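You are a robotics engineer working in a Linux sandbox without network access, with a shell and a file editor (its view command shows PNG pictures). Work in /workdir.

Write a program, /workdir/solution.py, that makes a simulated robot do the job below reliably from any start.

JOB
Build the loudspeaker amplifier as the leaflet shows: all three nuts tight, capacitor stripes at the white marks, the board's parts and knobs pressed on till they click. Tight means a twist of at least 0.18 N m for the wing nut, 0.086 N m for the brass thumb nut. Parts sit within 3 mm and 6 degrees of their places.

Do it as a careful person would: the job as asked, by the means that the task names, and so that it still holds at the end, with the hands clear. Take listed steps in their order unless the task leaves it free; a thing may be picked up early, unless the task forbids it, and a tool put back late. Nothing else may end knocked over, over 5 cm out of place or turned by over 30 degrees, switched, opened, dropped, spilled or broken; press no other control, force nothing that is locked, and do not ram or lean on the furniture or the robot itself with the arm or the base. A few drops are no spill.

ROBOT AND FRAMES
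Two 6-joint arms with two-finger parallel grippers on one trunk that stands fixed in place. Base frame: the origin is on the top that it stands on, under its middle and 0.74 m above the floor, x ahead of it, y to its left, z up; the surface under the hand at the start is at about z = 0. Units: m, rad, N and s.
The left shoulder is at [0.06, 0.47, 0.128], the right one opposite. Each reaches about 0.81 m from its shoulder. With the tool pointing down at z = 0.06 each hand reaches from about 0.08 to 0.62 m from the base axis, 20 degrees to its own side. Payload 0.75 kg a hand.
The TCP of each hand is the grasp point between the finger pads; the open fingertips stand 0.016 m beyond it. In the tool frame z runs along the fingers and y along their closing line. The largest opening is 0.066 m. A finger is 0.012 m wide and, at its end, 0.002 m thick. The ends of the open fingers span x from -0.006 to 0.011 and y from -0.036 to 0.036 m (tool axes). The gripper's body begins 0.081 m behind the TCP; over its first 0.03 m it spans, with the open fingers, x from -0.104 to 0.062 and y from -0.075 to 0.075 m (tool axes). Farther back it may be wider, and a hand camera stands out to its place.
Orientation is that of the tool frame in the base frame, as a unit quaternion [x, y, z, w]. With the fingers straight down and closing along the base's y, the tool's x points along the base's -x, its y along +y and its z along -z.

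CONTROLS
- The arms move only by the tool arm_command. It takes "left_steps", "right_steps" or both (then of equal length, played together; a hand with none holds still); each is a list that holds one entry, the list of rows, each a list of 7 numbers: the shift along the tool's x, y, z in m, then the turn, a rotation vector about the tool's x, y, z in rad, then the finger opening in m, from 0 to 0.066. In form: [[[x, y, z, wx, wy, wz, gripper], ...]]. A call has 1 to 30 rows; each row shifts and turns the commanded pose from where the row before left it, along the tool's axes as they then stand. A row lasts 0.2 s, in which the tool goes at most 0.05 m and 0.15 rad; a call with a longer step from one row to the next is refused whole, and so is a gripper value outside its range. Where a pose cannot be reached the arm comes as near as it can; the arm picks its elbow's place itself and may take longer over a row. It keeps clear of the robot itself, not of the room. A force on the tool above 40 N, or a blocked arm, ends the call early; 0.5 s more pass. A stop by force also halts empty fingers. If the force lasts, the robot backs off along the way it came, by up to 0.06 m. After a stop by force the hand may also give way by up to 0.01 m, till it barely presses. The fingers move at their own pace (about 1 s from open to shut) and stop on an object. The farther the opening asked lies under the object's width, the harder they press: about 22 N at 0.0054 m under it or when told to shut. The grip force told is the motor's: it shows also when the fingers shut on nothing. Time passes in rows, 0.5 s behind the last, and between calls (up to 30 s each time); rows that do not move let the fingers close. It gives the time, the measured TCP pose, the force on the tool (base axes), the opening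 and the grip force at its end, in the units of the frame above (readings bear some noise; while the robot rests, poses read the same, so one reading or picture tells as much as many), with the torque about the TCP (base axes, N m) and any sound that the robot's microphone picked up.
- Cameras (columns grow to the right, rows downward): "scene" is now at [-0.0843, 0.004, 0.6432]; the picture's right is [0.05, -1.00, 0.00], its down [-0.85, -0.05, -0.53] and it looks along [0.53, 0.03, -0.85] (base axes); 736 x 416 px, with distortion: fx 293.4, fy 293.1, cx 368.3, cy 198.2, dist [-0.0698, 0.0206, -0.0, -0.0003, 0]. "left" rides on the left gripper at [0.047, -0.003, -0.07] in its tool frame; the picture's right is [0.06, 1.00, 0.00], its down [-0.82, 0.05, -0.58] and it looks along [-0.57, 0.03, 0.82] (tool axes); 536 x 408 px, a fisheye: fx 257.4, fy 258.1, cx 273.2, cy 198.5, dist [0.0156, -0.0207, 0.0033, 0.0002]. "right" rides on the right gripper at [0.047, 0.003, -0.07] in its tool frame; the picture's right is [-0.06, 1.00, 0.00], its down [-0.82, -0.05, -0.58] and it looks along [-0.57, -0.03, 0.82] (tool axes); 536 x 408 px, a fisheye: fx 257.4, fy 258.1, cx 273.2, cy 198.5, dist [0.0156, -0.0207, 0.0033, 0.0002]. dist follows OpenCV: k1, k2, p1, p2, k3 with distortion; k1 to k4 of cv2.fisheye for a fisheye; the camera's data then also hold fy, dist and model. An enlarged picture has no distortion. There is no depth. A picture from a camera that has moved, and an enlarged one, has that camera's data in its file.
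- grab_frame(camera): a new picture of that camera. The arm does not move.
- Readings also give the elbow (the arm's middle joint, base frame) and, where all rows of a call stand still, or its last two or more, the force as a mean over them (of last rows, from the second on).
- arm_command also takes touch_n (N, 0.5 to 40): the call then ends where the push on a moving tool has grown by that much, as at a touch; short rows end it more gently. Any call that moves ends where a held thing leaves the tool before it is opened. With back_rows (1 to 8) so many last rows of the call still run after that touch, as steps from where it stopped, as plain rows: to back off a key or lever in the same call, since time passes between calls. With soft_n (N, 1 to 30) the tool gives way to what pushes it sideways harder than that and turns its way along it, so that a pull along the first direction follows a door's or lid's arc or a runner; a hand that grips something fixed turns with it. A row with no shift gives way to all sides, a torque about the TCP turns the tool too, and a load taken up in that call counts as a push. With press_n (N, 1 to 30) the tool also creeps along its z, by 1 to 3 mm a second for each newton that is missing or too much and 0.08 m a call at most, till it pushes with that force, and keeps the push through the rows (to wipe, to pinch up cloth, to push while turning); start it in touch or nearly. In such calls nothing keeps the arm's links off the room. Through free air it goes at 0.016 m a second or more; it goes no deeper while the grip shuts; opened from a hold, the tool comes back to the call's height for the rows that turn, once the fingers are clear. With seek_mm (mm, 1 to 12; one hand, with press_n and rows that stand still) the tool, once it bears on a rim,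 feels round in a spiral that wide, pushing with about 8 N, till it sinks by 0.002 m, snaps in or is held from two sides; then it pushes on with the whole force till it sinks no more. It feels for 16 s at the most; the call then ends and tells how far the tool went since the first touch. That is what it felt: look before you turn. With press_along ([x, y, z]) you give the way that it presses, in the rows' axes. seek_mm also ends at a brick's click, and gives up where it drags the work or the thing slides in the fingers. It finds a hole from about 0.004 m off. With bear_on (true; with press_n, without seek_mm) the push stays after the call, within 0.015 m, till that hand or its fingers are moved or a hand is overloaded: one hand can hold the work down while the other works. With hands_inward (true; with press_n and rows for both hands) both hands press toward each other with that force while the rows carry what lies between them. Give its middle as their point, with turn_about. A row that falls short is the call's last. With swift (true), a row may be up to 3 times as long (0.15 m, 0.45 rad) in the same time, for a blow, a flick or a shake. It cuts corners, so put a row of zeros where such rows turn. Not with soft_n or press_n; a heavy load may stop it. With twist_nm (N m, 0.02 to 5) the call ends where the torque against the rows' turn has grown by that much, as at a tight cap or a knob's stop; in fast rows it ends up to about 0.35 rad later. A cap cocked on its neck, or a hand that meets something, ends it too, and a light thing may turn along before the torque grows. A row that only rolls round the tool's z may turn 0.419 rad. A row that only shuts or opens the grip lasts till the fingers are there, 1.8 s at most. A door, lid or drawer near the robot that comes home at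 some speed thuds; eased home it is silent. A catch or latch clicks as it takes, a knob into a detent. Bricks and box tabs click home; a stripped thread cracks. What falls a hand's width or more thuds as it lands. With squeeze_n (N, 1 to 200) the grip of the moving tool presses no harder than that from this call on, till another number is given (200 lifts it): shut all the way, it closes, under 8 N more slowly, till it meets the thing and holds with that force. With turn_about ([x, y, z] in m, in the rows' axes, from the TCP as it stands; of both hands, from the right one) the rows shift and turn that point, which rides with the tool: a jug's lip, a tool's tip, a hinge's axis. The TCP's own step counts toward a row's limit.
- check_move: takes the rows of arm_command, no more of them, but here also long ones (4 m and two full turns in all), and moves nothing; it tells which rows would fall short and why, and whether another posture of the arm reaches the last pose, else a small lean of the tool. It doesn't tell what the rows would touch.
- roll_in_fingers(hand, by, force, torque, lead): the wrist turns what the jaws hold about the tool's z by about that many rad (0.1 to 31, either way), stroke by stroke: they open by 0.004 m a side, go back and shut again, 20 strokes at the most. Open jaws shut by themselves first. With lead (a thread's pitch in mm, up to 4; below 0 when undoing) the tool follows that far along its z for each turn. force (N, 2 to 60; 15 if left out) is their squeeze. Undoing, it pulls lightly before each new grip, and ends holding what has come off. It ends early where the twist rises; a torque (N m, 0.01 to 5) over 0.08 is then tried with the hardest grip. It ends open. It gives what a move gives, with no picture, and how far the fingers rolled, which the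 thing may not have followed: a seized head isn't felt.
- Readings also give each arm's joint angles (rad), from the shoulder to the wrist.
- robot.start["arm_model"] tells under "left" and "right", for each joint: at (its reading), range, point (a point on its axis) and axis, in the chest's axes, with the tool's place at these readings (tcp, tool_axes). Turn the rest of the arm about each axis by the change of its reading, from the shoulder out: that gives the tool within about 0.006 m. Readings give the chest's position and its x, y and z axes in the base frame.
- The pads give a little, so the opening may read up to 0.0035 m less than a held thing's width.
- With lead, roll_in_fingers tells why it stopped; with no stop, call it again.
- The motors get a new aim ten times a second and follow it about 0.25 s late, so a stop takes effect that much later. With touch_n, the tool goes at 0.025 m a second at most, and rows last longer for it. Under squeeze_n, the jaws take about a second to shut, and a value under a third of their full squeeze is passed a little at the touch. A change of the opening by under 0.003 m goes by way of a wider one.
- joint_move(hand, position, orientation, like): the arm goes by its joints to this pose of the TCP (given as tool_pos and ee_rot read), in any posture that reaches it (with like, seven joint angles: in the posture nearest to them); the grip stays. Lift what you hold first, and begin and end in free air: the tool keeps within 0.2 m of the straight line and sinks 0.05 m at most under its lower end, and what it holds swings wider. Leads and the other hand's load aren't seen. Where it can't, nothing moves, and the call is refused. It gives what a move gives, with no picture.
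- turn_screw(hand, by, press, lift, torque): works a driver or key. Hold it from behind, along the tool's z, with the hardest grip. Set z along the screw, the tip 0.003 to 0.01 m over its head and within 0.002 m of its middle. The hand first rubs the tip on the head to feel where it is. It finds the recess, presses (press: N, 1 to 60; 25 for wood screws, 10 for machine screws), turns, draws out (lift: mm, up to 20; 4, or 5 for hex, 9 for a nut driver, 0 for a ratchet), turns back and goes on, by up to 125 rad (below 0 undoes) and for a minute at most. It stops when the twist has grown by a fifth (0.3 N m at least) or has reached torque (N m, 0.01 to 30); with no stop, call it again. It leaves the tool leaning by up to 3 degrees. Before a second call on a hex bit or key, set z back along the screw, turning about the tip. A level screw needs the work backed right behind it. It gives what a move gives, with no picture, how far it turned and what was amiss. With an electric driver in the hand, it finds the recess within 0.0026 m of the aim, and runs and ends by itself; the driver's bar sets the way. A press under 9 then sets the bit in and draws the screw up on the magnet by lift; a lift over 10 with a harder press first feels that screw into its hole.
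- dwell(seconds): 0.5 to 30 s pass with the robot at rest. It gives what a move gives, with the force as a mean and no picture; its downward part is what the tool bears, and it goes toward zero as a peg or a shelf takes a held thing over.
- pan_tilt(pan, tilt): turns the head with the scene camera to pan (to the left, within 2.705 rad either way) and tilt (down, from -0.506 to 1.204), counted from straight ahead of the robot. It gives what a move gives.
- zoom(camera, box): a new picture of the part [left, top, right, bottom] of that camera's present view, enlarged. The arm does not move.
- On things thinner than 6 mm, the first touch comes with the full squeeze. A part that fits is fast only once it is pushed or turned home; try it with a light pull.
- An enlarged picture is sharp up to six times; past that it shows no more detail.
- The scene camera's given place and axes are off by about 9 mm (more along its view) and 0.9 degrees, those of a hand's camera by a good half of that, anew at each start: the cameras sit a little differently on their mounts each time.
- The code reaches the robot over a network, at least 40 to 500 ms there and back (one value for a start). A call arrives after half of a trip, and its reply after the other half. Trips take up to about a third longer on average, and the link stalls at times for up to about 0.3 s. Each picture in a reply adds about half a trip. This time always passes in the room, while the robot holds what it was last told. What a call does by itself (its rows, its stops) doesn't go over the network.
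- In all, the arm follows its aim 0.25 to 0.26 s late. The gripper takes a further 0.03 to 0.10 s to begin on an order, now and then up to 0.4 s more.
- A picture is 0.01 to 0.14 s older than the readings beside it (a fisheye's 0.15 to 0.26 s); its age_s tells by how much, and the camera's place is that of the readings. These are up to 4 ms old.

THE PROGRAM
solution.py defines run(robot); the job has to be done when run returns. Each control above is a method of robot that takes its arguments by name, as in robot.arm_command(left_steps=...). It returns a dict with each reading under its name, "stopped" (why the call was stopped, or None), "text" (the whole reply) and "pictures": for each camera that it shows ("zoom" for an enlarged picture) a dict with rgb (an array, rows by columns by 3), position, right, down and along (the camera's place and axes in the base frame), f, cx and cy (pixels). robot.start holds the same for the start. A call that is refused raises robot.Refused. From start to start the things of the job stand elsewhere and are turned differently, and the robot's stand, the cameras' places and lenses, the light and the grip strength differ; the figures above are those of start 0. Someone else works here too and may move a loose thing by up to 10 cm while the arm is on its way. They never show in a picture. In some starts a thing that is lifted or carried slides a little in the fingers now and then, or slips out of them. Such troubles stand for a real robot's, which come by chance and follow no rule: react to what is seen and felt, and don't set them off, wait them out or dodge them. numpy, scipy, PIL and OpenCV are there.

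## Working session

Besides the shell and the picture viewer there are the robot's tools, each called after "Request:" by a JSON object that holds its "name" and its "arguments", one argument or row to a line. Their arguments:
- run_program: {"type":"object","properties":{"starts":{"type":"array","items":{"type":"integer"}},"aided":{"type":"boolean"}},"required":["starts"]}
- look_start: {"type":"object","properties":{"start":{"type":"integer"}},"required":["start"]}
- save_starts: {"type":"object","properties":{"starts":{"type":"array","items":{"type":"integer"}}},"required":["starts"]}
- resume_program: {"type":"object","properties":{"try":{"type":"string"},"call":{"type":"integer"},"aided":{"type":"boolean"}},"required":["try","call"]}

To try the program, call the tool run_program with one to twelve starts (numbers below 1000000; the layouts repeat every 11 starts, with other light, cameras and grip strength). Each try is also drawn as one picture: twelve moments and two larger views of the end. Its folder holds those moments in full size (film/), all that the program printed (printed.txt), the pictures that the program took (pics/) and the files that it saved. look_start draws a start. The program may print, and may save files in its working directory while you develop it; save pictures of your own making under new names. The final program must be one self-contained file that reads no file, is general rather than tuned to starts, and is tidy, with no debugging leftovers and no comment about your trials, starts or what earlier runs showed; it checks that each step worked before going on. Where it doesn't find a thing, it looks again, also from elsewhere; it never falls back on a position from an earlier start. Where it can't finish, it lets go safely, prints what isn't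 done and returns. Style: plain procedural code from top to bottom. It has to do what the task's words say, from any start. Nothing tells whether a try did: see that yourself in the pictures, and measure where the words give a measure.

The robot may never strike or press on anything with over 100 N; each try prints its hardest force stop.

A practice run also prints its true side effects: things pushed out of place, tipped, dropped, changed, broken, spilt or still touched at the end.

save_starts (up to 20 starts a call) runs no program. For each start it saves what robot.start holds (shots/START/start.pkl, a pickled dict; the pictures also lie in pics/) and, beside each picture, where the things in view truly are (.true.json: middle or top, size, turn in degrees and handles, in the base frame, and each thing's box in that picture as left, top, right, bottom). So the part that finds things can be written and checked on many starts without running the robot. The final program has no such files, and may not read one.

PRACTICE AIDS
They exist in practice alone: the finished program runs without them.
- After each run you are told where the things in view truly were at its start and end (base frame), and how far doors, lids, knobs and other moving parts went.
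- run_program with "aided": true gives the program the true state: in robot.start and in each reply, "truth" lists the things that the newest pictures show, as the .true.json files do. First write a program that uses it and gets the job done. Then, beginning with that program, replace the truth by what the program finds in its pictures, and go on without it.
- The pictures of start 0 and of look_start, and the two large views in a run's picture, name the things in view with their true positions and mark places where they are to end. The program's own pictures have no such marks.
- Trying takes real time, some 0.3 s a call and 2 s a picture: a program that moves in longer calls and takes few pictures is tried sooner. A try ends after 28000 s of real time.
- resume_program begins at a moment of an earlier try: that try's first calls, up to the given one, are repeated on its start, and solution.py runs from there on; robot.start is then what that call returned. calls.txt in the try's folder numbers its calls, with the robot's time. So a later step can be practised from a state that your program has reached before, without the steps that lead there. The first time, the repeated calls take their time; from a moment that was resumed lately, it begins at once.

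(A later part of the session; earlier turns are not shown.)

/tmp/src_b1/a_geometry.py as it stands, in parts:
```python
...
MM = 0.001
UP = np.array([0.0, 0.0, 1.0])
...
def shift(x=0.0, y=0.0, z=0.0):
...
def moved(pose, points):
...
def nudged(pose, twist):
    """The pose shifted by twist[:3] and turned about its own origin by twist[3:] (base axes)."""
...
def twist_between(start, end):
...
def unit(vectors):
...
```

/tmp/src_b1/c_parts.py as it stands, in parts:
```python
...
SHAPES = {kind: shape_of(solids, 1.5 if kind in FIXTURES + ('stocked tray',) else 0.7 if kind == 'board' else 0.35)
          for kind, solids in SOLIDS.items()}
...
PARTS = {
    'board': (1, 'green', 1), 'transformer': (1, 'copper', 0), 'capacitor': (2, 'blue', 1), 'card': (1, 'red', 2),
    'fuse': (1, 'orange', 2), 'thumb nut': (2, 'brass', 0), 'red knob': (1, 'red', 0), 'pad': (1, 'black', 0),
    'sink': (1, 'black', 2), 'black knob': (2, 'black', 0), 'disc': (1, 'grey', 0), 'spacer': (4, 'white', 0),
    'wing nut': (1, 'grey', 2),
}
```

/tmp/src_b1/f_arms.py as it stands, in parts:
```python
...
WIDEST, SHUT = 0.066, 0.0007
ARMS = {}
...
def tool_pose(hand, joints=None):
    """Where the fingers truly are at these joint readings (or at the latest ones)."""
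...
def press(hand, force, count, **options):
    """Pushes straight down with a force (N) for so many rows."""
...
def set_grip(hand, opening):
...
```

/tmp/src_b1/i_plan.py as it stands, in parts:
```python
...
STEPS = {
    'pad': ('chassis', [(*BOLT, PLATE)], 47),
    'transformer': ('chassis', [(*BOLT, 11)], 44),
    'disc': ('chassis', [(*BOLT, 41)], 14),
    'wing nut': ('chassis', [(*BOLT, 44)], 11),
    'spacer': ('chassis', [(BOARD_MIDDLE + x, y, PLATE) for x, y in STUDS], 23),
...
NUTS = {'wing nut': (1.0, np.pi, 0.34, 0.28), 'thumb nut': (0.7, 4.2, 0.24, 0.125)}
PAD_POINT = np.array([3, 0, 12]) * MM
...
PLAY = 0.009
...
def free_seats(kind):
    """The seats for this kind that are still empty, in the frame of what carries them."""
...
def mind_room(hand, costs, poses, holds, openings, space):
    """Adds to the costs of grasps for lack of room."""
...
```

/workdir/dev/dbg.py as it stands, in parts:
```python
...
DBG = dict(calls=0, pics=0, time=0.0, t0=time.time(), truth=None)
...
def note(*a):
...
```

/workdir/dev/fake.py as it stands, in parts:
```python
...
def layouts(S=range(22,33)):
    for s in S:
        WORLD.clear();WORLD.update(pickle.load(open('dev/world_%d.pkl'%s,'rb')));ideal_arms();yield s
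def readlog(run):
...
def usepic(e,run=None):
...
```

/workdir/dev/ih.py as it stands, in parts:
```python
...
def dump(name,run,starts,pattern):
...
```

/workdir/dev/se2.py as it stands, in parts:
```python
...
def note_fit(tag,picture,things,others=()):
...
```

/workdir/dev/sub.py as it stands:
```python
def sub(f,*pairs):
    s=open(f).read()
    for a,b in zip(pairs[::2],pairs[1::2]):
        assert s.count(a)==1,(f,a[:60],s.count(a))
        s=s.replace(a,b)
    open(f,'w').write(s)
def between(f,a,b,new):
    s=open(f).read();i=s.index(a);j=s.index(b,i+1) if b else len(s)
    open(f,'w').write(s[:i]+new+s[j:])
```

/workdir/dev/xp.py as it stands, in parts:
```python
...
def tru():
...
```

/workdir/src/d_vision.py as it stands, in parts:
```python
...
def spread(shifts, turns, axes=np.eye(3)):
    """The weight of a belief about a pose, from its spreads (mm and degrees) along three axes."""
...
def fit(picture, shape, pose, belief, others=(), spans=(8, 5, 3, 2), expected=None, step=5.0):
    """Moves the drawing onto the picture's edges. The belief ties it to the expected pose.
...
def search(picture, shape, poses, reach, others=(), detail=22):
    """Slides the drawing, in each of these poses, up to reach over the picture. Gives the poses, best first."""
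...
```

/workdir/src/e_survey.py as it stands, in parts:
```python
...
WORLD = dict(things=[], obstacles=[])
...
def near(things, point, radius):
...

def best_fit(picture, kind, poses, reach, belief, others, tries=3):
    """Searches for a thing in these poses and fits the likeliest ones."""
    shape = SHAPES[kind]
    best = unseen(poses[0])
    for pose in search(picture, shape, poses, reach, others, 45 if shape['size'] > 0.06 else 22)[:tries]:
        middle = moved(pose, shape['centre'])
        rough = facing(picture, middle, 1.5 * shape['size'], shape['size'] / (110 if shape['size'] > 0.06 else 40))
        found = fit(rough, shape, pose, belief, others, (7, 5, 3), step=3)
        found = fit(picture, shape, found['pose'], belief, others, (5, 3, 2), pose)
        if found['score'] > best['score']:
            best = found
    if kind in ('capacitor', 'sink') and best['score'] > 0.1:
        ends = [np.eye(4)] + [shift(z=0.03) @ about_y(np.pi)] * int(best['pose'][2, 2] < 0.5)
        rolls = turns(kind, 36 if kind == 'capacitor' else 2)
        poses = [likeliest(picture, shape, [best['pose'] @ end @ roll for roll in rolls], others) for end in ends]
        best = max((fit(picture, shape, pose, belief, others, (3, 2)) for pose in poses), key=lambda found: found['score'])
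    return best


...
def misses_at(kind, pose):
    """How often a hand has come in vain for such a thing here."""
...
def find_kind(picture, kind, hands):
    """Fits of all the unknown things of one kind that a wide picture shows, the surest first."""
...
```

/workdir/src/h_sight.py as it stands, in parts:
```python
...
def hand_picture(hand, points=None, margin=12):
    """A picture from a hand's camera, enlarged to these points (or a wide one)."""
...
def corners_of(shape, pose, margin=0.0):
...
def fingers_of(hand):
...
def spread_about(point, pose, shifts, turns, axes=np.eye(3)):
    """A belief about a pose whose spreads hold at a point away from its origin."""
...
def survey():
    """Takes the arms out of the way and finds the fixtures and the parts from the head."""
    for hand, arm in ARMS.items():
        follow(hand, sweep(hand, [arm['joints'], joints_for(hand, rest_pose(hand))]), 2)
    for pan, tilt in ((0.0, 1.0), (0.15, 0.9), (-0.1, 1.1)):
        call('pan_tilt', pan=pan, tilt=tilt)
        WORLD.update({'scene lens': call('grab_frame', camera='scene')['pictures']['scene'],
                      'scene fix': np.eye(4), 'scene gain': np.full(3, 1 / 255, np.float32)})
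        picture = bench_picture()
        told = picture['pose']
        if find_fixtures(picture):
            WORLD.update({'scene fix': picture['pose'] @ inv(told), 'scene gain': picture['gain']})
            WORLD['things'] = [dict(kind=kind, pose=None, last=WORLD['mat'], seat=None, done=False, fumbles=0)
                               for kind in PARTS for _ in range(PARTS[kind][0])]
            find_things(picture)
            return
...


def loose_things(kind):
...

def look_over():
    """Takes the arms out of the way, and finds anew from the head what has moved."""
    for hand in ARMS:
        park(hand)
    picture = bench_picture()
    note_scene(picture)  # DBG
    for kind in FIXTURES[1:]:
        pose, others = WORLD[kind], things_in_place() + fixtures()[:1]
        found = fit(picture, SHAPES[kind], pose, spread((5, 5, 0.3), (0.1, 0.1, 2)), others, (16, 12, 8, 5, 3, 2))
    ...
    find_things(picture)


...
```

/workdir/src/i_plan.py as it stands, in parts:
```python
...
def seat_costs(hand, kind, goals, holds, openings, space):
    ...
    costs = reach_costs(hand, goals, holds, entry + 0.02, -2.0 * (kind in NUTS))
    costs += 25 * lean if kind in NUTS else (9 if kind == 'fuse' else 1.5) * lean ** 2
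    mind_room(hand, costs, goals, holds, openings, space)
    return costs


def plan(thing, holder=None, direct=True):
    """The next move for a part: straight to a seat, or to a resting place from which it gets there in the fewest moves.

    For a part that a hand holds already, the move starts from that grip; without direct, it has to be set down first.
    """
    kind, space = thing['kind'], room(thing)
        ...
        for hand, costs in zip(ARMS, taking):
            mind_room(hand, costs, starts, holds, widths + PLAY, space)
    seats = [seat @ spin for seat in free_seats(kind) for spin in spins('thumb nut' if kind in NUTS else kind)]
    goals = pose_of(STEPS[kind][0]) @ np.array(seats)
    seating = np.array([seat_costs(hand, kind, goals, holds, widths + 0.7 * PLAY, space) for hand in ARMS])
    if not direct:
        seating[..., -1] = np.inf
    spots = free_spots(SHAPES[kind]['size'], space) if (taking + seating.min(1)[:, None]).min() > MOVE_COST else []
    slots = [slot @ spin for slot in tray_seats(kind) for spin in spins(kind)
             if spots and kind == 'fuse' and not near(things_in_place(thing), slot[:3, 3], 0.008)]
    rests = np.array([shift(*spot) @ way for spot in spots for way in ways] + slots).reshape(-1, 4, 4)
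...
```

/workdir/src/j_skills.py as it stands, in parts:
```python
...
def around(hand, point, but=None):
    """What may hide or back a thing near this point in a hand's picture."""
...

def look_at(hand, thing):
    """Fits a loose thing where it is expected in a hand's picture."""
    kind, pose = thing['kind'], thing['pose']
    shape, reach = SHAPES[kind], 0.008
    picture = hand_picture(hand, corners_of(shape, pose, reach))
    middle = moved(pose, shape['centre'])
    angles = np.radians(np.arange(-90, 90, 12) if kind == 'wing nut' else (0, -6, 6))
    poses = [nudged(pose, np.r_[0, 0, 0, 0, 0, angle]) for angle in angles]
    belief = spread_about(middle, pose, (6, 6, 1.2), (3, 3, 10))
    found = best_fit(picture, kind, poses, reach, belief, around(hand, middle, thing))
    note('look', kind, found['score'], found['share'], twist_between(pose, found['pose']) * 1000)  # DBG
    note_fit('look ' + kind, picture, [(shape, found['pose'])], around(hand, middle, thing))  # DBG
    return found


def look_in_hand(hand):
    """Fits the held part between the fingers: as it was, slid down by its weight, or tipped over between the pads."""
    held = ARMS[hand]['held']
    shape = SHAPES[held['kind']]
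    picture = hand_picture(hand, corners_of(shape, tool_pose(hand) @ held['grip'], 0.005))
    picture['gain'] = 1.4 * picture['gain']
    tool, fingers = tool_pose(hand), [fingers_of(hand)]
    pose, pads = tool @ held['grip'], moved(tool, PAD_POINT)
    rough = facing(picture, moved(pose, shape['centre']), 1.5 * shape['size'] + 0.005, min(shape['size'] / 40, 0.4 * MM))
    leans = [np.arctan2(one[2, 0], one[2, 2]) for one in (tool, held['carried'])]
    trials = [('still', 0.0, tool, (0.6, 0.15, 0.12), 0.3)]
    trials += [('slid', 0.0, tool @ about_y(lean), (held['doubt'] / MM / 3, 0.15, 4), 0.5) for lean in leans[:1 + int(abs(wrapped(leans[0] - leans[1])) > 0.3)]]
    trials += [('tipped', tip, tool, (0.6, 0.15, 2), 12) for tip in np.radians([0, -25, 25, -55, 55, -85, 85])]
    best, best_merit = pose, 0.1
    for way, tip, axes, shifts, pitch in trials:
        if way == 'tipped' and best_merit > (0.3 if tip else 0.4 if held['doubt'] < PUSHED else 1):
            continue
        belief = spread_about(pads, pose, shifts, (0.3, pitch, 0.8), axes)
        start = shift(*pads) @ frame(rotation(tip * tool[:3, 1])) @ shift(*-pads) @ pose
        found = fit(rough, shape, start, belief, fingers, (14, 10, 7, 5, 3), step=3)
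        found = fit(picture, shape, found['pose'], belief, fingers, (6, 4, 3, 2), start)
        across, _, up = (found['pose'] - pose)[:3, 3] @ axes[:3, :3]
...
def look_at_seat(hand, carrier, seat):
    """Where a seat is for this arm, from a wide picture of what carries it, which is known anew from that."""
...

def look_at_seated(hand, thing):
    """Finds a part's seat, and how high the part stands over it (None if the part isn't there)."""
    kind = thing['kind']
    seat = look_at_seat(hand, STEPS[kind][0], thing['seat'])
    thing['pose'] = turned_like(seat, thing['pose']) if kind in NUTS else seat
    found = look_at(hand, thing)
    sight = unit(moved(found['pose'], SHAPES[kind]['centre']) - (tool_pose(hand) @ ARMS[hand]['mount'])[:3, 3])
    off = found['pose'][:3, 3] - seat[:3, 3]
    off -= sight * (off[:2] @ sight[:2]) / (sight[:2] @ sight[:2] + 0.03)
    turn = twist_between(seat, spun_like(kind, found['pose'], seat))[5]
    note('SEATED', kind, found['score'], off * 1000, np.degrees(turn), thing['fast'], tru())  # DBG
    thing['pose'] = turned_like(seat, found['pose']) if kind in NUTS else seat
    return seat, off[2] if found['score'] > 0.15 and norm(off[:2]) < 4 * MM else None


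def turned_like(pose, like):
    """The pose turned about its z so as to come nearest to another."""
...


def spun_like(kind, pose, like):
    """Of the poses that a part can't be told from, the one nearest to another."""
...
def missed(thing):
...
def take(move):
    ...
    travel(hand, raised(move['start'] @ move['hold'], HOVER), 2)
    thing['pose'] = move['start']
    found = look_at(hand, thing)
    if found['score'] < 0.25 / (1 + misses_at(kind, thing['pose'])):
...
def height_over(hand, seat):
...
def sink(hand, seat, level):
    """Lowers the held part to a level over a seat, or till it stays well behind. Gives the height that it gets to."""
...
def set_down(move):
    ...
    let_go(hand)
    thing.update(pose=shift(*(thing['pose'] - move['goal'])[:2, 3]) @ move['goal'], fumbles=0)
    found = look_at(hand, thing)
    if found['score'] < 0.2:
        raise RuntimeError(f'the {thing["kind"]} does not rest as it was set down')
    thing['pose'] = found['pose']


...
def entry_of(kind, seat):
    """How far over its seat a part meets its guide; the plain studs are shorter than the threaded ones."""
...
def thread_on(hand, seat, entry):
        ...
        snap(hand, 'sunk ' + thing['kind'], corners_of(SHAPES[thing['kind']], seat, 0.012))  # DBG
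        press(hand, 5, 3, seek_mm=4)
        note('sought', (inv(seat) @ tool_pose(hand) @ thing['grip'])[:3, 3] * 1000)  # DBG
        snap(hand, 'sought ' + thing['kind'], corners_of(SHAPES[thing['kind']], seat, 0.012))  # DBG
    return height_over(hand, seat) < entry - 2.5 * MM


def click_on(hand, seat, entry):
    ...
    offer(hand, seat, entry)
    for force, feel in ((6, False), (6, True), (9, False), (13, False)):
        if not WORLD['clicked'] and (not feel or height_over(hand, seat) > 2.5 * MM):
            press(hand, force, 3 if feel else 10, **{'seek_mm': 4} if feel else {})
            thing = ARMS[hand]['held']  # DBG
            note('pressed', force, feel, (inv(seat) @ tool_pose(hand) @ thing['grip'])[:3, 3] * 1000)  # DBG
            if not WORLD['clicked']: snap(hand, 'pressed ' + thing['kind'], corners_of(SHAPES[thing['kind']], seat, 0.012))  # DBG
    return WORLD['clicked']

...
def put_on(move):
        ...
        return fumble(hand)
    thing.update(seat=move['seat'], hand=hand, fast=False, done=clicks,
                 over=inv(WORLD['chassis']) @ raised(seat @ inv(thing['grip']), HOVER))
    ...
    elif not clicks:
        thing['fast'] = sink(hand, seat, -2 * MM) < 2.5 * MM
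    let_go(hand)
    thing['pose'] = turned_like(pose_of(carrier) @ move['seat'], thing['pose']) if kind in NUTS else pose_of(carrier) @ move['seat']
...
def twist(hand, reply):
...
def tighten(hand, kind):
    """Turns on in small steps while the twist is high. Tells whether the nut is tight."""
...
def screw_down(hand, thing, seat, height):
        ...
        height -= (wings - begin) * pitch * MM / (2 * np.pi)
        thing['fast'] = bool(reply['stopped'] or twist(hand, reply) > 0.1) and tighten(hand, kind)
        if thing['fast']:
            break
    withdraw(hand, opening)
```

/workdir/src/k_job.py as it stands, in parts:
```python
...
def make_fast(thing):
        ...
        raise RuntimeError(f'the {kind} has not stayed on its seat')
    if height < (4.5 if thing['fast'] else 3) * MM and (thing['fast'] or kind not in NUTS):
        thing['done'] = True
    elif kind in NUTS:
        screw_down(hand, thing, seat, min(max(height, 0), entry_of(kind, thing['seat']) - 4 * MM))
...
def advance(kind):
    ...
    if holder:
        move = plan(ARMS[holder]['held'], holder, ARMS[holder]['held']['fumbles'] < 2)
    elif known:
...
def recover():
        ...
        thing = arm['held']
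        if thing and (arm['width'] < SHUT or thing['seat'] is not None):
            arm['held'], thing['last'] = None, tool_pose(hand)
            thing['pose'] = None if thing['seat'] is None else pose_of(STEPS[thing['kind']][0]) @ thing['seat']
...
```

```bash
cd /workdir && python3 - <<'E'
exec(open('dev/sub.py').read())
sub('src/e_survey.py',
'''def best_fit(picture, kind, poses, reach, belief, others, tries=3):
    """Searches for a thing in these poses and fits the likeliest ones."""''','''def best_fit(picture, kind, poses, reach, belief, others, tries=3, guesses=()):
    """Searches for a thing in these poses and fits the likeliest ones, and the guesses as they are."""''',
"""    for pose in search(picture, shape, poses, reach, others, 45 if shape['size'] > 0.06 else 22)[:tries]:
""","""    for pose in [*search(picture, shape, poses, reach, others, 45 if shape['size'] > 0.06 else 22)[:tries], *guesses]:
""")
J='src/j_skills.py'
between(J,'def look_at(hand, thing):','def look_in_hand','''def look_at(hand, thing):
    """Fits a loose thing where it is expected in a hand's picture."""
    kind, pose = thing['kind'], thing['pose']
    shape, reach = SHAPES[kind], 0.008
    picture = hand_picture(hand, corners_of(shape, pose, reach))
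    middle = moved(pose, shape['centre'])
    angles = np.arange(-90, 90, 12) if kind == 'wing nut' else [0] if PARTS[kind][2] == 0 and abs(pose[2, 2]) > 0.9 else [0, -6, 6]
    poses = [nudged(pose, np.r_[0, 0, 0, 0, 0, angle]) for angle in np.radians(angles)]
    belief = spread_about(middle, pose, (6, 6, 1.2), (3, 3, 10))
    found = best_fit(picture, kind, poses, reach, belief, around(hand, middle, thing), guesses=[pose])
    note('look', kind, found['score'], found['share'], twist_between(pose, found['pose']) * 1000)  # DBG
    note_fit('look ' + kind, picture, [(shape, found['pose'])], around(hand, middle, thing))  # DBG
    return found


def look_for(hand, thing):
    """Finds a loose thing where it is expected; if that leaves doubt, in any other way in which it could lie nearby."""
    kind, expected, found = thing['kind'], thing['pose'], look_at(hand, thing)
    shape = SHAPES[kind]
    if found['score'] < (0.3 if kind in ('board', 'transformer', 'wing nut') else 0.45):
        picture = hand_picture(hand, corners_of(shape, expected, 0.03))
        others = around(hand, moved(expected, shape['centre']), thing)
        again = fit(picture, shape, found['pose'], spread(1, 1), others, (5, 3, 2))
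        thing['pose'] = None
        rivals = find_kind(picture, kind, [fingers_of(hand)])
        thing['pose'] = expected
        note('second look', again['score'], [(round(one['score'], 2), (twist_between(found['pose'], one['pose']) * 1000).round()) for one in rivals])  # DBG
        note_fit('second ' + kind, picture, [(shape, one['pose']) for one in rivals[:1]], others)  # DBG
        if rivals and rivals[0]['score'] > again['score'] + 0.1:
            return rivals[0]
    if found['score'] < 0.22 / (1 + misses_at(kind, expected)):
        missed(thing)
    return found


''')
between(J,'def look_at_seated(','def turned_like','''def look_at_seated(hand, thing):
    """Finds a part's seat, and how high the part stands over it (None if the part isn't there)."""
    kind = thing['kind']
    seat = look_at_seat(hand, STEPS[kind][0], thing['seat'])
    thing['pose'] = turned_like(seat, thing['pose']) if kind in NUTS else seat
    found = look_at(hand, thing)
    thing['pose'] = turned_like(seat, found['pose']) if kind in NUTS else seat
    sight = unit(moved(found['pose'], SHAPES[kind]['centre']) - (tool_pose(hand) @ ARMS[hand]['mount'])[:3, 3])
    off, rise = np.cross(sight, found['pose'][:3, 3] - seat[:3, 3]), np.cross(sight, UP)
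    height = np.clip(off @ rise / (rise @ rise + 0.03), -3 * MM, entry_of(kind, thing['seat']))
    note('SEATED', kind, found['score'], height * 1000, norm(off - height * rise) * 1000, norm(rise), thing['fast'], tru())  # DBG
    return seat, height if found['score'] > 0.12 and norm(off - height * rise) < 3.5 * MM else None


''')
sub(J,"""    found = look_at(hand, thing)
    if found['score'] < 0.25 / (1 + misses_at(kind, thing['pose'])):
        missed(thing)
    thing['pose'] = pose = spun_like(kind, found['pose'], move['start'])
""","""    thing['pose'] = pose = spun_like(kind, look_for(hand, thing)['pose'], move['start'])
""",
"    thing['pose'] = move['start']\n","    thing.update(pose=move['start'], tries=thing['tries'] + 1)\n",
"""    thing.update(pose=shift(*(thing['pose'] - move['goal'])[:2, 3]) @ move['goal'], fumbles=0)
    found = look_at(hand, thing)
    if found['score'] < 0.2:
        raise RuntimeError(f'the {thing["kind"]} does not rest as it was set down')
    thing['pose'] = found['pose']
""","""    thing.update(pose=goal if move['slot'] else shift(*(thing['pose'] - goal)[:2, 3]) @ goal, fumbles=0)
    thing['pose'] = look_for(hand, thing)['pose']
""",
"""        press(hand, 5, 3, seek_mm=4)
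""","""        press(hand, 5, 3, seek_mm=3)
""",
"""    return height_over(hand, seat) < entry - 2.5 * MM
""","""    held = ARMS[hand]['held']
    place = (inv(seat) @ tool_pose(hand) @ held['grip'])[:3, 3]
    return place[2] < entry - 2.5 * MM and norm(place[:2]) < max(4.5 * MM, 0.3 * SHAPES[held['kind']]['size'])
""",
"        if not WORLD['clicked'] and (not feel or height_over(hand, seat) > 2.5 * MM):\n","        if not WORLD['clicked']:\n",
"    for force, feel in ((6, False), (6, True), (9, False), (13, False)):\n","    for force, feel in ((6, False), (6, True), (10, False)):\n",
"    thing.update(seat=move['seat'], hand=hand, fast=False, done=clicks,","    thing.update(seat=move['seat'], hand=hand, fast=0, done=clicks,",
"        thing['fast'] = sink(hand, seat, -2 * MM) < 2.5 * MM\n","        thing['fast'] = int(sink(hand, seat, -2 * MM) < 2.5 * MM)\n",
"""        thing['fast'] = bool(reply['stopped'] or twist(hand, reply) > 0.1) and tighten(hand, kind)
        if thing['fast']:
            break
""","""        if (reply['stopped'] or twist(hand, reply) > 0.1) and tighten(hand, kind):
            thing['fast'] += 1
            break
""")
sub('src/h_sight.py',"done=False, fumbles=0)","done=False, fumbles=0, tries=0)")
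sub('src/i_plan.py',
"    costs += 25 * lean if kind in NUTS else (9 if kind == 'fuse' else 1.5) * lean ** 2\n",
"    costs += 25 * lean if kind in NUTS else 9 * lean ** 2 + 0.5 * (openings > 0.02) if kind == 'fuse' else 1.5 * lean ** 2\n",
"""            mind_room(hand, costs, starts, holds, widths + PLAY, space)
    seats =""","""            mind_room(hand, costs, starts, holds, widths + PLAY, space)
        taking += WORLD['dice'].uniform(0, 0.3 * np.clip(thing['tries'] - 3, 0, 5), taking.shape)
    seats =""",
"if spots and kind == 'fuse' and not near(","if spots and kind == 'fuse' and thing['fumbles'] < 3 and not near(",
"    For a part that a hand holds already, the move starts from that grip; without direct, it has to be set down first.\n",
"    For a part that a hand holds already, the move starts from that grip; after two fumbles, it has to be set down first.\n    After many tries, chance has a say in the grasp.\n",
"def plan(thing, holder=None, direct=True):","def plan(thing, holder=None):",
"    if not direct:\n","    if holder and thing['fumbles'] > 1:\n")
K='src/k_job.py'
sub(K,"""    if height < (4.5 if thing['fast'] else 3) * MM and (thing['fast'] or kind not in NUTS):
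        thing['done'] = True
""","""    if thing['fast'] > 1 or height < ((3.0 if thing['fast'] else -9) if kind in NUTS else 8 if thing['fast'] else 5) * MM:
        thing['done'] = True
""",
"move = plan(ARMS[holder]['held'], holder, ARMS[holder]['held']['fumbles'] < 2)","move = plan(ARMS[holder]['held'], holder)",
"""        if thing and (arm['width'] < SHUT or thing['seat'] is not None):
""","""        if thing:
            set_grip(hand, arm['opening'])
        if thing and (arm['width'] < SHUT or thing['seat'] is not None):
""",
"""    look_over()


def build""","""    look_over()
    for thing in loose_things('spacer'):
        for seat in free_seats('spacer') if thing['pose'] is not None else []:
            if norm((WORLD['chassis'] @ seat - thing['pose'])[:2, 3]) < 4 * MM and abs(thing['pose'][2, 2]) > 0.9:
                thing.update(pose=WORLD['chassis'] @ seat, seat=seat, done=True)


def build""")
E
grep -n "pressed" runs/021_start1*/notes.txt | awk '{print $6,$7}' | sort | uniq -c
cat > dev/lk4.py <<'E'
exec(open('dev/ih.py').read())
np.set_printoptions(precision=1,suppress=True)
E=pickle.load(open('/tmp/looks.pkl','rb'));SE={(s,e['n']) for s,l,e in pickle.load(open('/tmp/seated.pkl','rb'))};out=[];part=int(sys.argv[1])
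for i,(s,line,e) in enumerate(E):
    kind=re.search(r'\] look ([a-z ]+) ([0-9.e-]+) ',line)[1]
    if (s,e['n']) in SE or i%2!=part or s==116 and e['n']>600: continue
    pic=usepic(e);h=e['tag'];hand_picture=lambda *a:pic;tip=moved(tool_pose(h),PAD_POINT);WORLD['misses']=[]
    T=min([t for t in loose_things(kind) if t['pose'] is not None],key=lambda t:norm(t['pose'][:2,3]-tip[:2]));NOTES.clear();t0=time.time()
    try: f=look_for(h,T);r=f['score']
    except RuntimeError: r=-1
    out.append((kind,s,e['n'],NOTES[0][2],r,[n[1:] for n in NOTES if n[0]=='second look'],time.time()-t0))
pickle.dump(out,open('/tmp/lk4_%d.pkl'%part,'wb'))
E
export OMP_NUM_THREADS=1 OPENBLAS_NUM_THREADS=1; (python3 dev/lk4.py 0 & python3 dev/lk4.py 1; wait) 2>&1 | tail -5
cat > /tmp/x.py <<'E'
import pickle,numpy as np
O=sum([pickle.load(open('/tmp/lk4_%d.pkl'%p,'rb')) for p in (0,1)],[])
for k in sorted({o[0] for o in O}):
    S=sorted([o for o in O if o[0]==k],key=lambda o:o[3]);print(k,len(S),'med %.2f'%S[len(S)//2][3],'second',sum(bool(o[5]) for o in S),'t %.1f'%np.mean([o[6] for o in S]))
    for o in S:
        if o[5] and (o[4]!=o[3] or o[3]<0.33): print('    %d:%d %.2f -> %.2f again %.2f'%(o[1],o[2],o[3],o[4],o[5][0][0]),[(a,b.astype(int).tolist()) for a,b in o[5][0][1][:1]])
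E
python3 /tmp/x.py
```

```text
     37 13 False
     80 6 False
     21 6 True
     43 9 False
     13 pressed capacitor
      7 pressed card
    117 pressed fuse
      1 pressed sink
black knob 8 med 0.57 second 0 t 0.2
board 7 med 0.44 second 0 t 0.5
capacitor 44 med 0.53 second 7 t 1.2
card 7 med 0.57 second 1 t 0.4
disc 8 med 0.74 second 0 t 0.2
fuse 83 med 0.41 second 42 t 0.6
    120:1504 0.14 -> 0.68 again 0.15 [(0.68, [10, 0, 2, -42, -1694, -208])]
    111:871 0.19 -> 0.63 again 0.19 [(0.63, [16, -1, 5, -2255, 0, 2164])]
    118:971 0.19 -> 0.67 again 0.16 [(0.67, [7, 0, 2, -1936, -105, 2469])]
    120:1137 0.19 -> 0.71 again 0.19 [(0.71, [9, 0, 2, -241, -1703, 190])]
    111:1233 0.21 -> 0.70 again 0.21 [(0.7, [-9, -5, 4, -29, 1507, 46])]
    120:1196 0.24 -> 0.66 again 0.26 [(0.66, [10, -1, 2, -101, -1651, -129])]
    120:1380 0.26 -> 0.70 again 0.27 [(0.7, [8, 0, 1, -61, -1769, -151])]
    111:1172 0.27 -> 0.69 again 0.28 [(0.69, [10, -1, 1, -150, -1665, -98])]
    120:1255 0.28 -> 0.67 again 0.28 [(0.67, [9, 0, 0, -59, -1861, -150])]
    120:1318 0.28 -> 0.67 again 0.32 [(0.67, [10, -1, 2, -129, -1714, -119])]
    111:1082 0.28 -> 0.55 again 0.28 [(0.55, [2, 0, 6, 58, -1566, -8])]
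    120:1440 0.29 -> 0.68 again 0.32 [(0.68, [10, 0, 3, -39, -1740, 28])]
    118:1101 0.29 -> 0.65 again 0.29 [(0.65, [9, 0, 0, 1918, 120, -2465])]
    120:1194 0.29 -> 0.75 again 0.30 [(0.75, [10, 0, 2, -25, -1742, 128])]
    120:1438 0.30 -> 0.75 again 0.31 [(0.75, [10, 0, 2, -38, -1761, 156])]
    118:1099 0.30 -> 0.68 again 0.30 [(0.68, [10, 0, 1, 1848, 81, -2523])]
    118:973 0.31 -> 0.67 again 0.31 [(0.67, [8, 0, 2, 2110, 123, -2304])]
    111:1467 0.31 -> 0.75 again 0.31 [(0.75, [9, -1, 3, 2147, 34, -2256])]
    111:991 0.32 -> 0.61 again 0.31 [(0.61, [-3, 0, 1, -57, 1204, 37])]
    120:1135 0.32 -> 0.74 again 0.32 [(0.74, [10, 0, 3, -46, -1553, 55])]
    111:924 0.32 -> 0.74 again 0.32 [(0.74, [-9, -1, 3, -49, 1503, -9])]
    120:1316 0.32 -> 0.75 again 0.31 [(0.75, [10, 0, 2, -25, -1788, 141])]
    111:1405 0.33 -> 0.74 again 0.33 [(0.74, [8, -1, 2, 1916, 13, -2463])]
    111:1465 0.33 -> 0.75 again 0.33 [(0.75, [8, 0, 2, 1986, 13, -2415])]
    111:1345 0.33 -> 0.73 again 0.39 [(0.73, [8, 0, 4, 1797, -38, -2572])]
    111:1056 0.34 -> 0.70 again 0.34 [(0.7, [-4, 0, 2, -82, 1295, 29])]
    111:1347 0.34 -> 0.67 again 0.34 [(0.67, [8, -1, 1, 1830, 69, -2515])]
    111:1170 0.34 -> 0.81 again 0.34 [(0.81, [10, -1, 2, -92, -1773, -72])]
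    118:1397 0.34 -> 0.67 again 0.34 [(0.67, [8, 0, 2, 14, -1694, -36])]
    118:1036 0.35 -> 0.68 again 0.35 [(0.68, [10, 0, 3, 2141, -15, -2295])]
    120:1253 0.35 -> 0.75 again 0.35 [(0.75, [10, 0, 2, -25, -1743, -83])]
    120:1378 0.35 -> 0.76 again 0.35 [(0.76, [10, 0, 2, -22, -1732, -92])]
    120:1502 0.35 -> 0.77 again 0.35 [(0.77, [10, 0, 2, -49, -1773, -100])]
    111:927 0.36 -> 0.59 again 0.36 [(0.59, [-4, 0, 2, -100, 1352, 13])]
    118:1038 0.36 -> 0.69 again 0.36 [(0.69, [10, 0, 3, 2082, 22, -2337])]
    118:1337 0.36 -> 0.67 again 0.37 [(0.67, [8, 0, 2, 44, -1660, -21])]
    111:1109 0.36 -> 0.78 again 0.36 [(0.78, [9, 0, 3, 17, -1571, -32])]
    111:1407 0.36 -> 0.75 again 0.38 [(0.75, [10, -1, 8, 2188, 29, -2224])]
    118:1399 0.37 -> 0.65 again 0.36 [(0.65, [8, 0, 2, 4, -1725, -77])]
    111:989 0.38 -> 0.68 again 0.38 [(0.68, [-4, 0, 1, -9, 1317, 9])]
    118:1339 0.39 -> 0.66 again 0.39 [(0.66, [8, 0, 2, 39, -1633, -37])]
    111:1054 0.41 -> 0.69 again 0.41 [(0.69, [-5, 0, 3, -27, 1461, 12])]
pad 8 med 0.78 second 0 t 0.1
red knob 4 med 0.58 second 0 t 0.2
sink 13 med 0.64 second 1 t 1.0
spacer 42 med 0.64 second 8 t 0.4
    110:393 0.00 -> -1.00 again 0.00 []
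    116:531 0.21 -> -1.00 again 0.21 []
    116:505 0.21 -> 0.36 again 0.23 [(0.36, [0, 1, -10, 83, 79, 921])]
    119:376 0.25 -> 0.25 again 0.30 []
    112:411 0.29 -> 0.29 again 0.29 []
    119:466 0.32 -> 0.32 again 0.36 [(0.4, [1, -2, -7, 3, 63, 1140])]
thumb nut 24 med 0.54 second 7 t 0.6
    111:476 0.00 -> -1.00 again 0.00 []
    110:746 0.00 -> -1.00 again 0.00 []
    110:780 0.10 -> 0.44 again 0.10 [(0.44, [2, 6, 14, 1387, 1197, -6])]
    110:944 0.16 -> 0.35 again 0.16 [(0.35, [-8, -9, 15, -162, 2042, -1272])]
    112:633 0.32 -> 0.32 again 0.44 []
transformer 9 med 0.54 second 1 t 0.4
    119:107 0.00 -> -1.00 again 0.00 []
wing nut 18 med 0.45 second 0 t 0.4
```

```bash
cd /workdir && grep -l CRASH runs/021_*/notes.txt; grep -h -B2 "pressed 9 False" runs/021_start1*/notes.txt | grep -c SOUND; sed -i "/snap(hand, 'offered '/d; /snap(hand, 'stroke '/d" src/j_skills.py; sed -i "s/ideal_arms();yield s/ideal_arms();[t.setdefault('tries',0) for t in WORLD['things']];yield s/" dev/fake.py; sed -i 's/fumbles=0)/fumbles=0, tries=0)/' dev/s9.py; dev/par.sh dev/s9.py | cut -c1-20,100-330; dev/par.sh dev/t2.py | cut -c1-330; ./mk.sh src/*.py dev/dbg.py dev/xp.py; python3 -m pyflakes solution.py 2>&1 | head
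```

```text
6
22 True 38s [] boardd[.87] sink[.71] black[.94,.94,.64,.33] disc[.73] space[.83,.83,.81,.66,.45,.37,.34,.31,.3] wing [.74,.29,.28,.27,.26]
23 True 34s [] boardd[.8] sink[.54] black[.95,.83,.55,.3,.27] disc[.66] space[.78,.77,.72,.69,.26] wing [.8,.8,.27]
24 True 34s [] boardad[.87] sink[.65] black[.92,.9,.34] disc[.77] space[.83,.73,.7,.66,.36,.27] wing [.69,.28,.27,.26]
25 True 29s [] boardad[.85] sink[.64] black[.92,.9,.55,.38] disc[.67] space[.86,.84,.82,.77,.32] wing [.58,.33,.29,.29]
26 True 35s [] board[.86] sink[.44,.38] black[.93,.88,.33,.27,.26] disc[.8] space[.87,.86,.83,.79,.35] wing [.75,.75,.28,.26]
27 True 44s [] boardd[.89] sink[.62,.28] black[.92,.9,.61,.37,.32] disc[.72] space[.78,.75,.71,.69,.37,.28] wing [.58,.34,.26,.26]
28 True 39s [] board[.83] sink[.71,.26] black[.93,.91,.56,.4,.27] disc[.79] space[.85,.73,.69,.68,.3,.28] wing [.54]
29 True 36s [] boardd[.83] sink[.58] black[.92,.92,.5,.38,.3] disc[.67] space[.81,.79,.76,.6] wing [.55,.27,.26]
30 True 46s [] board[.86] sink[.59] black[.94,.73,.6,.32] disc[.77] space[.78,.65,.62,.61,.41,.37,.31] wing [.73,.31,.31,.3,.3,.3,.3,.29,.29,.29,.28]
31 True 42s [] boardd[.79] sink[.72] black[.9,.84,.52,.38,.37,.35] disc[.58] space[.79,.75,.71,.65,.26] wing [.56,.3,.28,.26,.26]
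32 True 45s [] boardd[.82] sink[.63,.32] black[.91,.91,.53,.32] disc[.73] space[.84,.82,.81,.78] wing [.54]
22 18s 24 hops | spacer(2.7) R9>10@40,-24ly R-55>35 | thumb (6.0) R0>0@18,-5 L-10>-10 | capaci(3.4) R1>0@28,-23ly L-45>45@27,15 L0>0 | sink(3.8) R25>25@27,-20ly R-55>35 | fuse(5.2) R-55>35
23 8s 23 hops | wing n(1.5) R-1>0@15,1 L0>0 | thumb (1.8) R30>30@36,-25 R0>0 | sink(1.3) R-50>40 | fuse(3.5) L-5>-5@30,18ly R40>-50@35,-23 R0>0
24 9s 23 hops | spacer(2.9) R10>10@35,-23ly R-55>35 | thumb (1.5) R0>0@31,0 L0>0 | sink(1.6) R-57>35 | fuse(3.5) R-2>0@26,-13ly R-45>45@35,-22 R0>0
25 4s 21 hops | wing n(1.5) R2>0@13,0 L0>0 | sink(1.4) R-51>40 | fuse(2.2) R33>-55@36,-22 R0>0
26 7s 24 hops | wing n(1.5) R-1>0@15,-1 L0>0 | spacer(1.2) R-41>-40 | thumb (1.5) R-2>0@36,-1 L0>0 | capaci(1.5) R0>0@33,0 L0>0 | sink(2.5) R-46>45 | fuse(4.3) R0>0@28,-14ly R-50>40@36,-18 R-10>-10
27 8s 24 hops | wing n(1.8) R-15>-15@10,12 L0>0 | thumb (1.5) R0>0@28,1 L0>0 | sink(2.7) R-5>-5@37,-21ly R-55>35 | fuse(3.8) R-10>-10@37,-20ly R-45>45@35,-21 R5>5
28 10s 24 hops | spacer(2.6) R5>5@36,-23ly R-55>35 | thumb (1.5) R0>0@19,-4 L0>0 | sink(2.6) R-5>-5@37,-24ly R-55>35 | fuse(3.5) L-10>-10@43,0ly R40>-50@35,-24 R0>0
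29 15s 25 hops | wing n(1.5) R-10>-10@16,0 L0>0 | capaci(1.3) L-57>35 | capaci(3.4) R-4>-5@41,-6ly L-45>45@17,10 L0>0 | sink(2.5) R0>0@41,-22ly R-55>35 | fuse(3.6) R-4>-5@40,0ly R-45>45@38,-22 R0>0
30 16s 26 hops | wing n(1.5) R-1>0@13,-4 L0>0 | thumb (1.5) R3>0@31,-2 L0>0 | capaci(3.5) R-1>0@29,-15ly L-45>45@42,44 L0>0 | sink(1.1) R-52>35 | fuse(4.7) R-1>0@30,-14ly R-55>35@36,-23 R-15>-15 | black (2.6) R-1>0@36,-14ly L-55>35
31 6s 23 hops | wing n(1.5) R2>0@15,-2 L0>0 | capaci(1.5) R0>0@16,4 L0>0 | sink(1.2) L-50>40 | fuse(4.7) L-5>-5@28,-2ly R45>-45@37,-12 R-20>-20
32 6s 23 hops | wing n(1.5) R1>0@31,0 L0>0 | thumb (1.6) L14>15@37,28 L0>0 | sink(2.6) R0>0@35,-22ly R-55>35 | fuse(2.0) R-45>45@36,-23 R0>0
python3.13: No module named pyflakes
```

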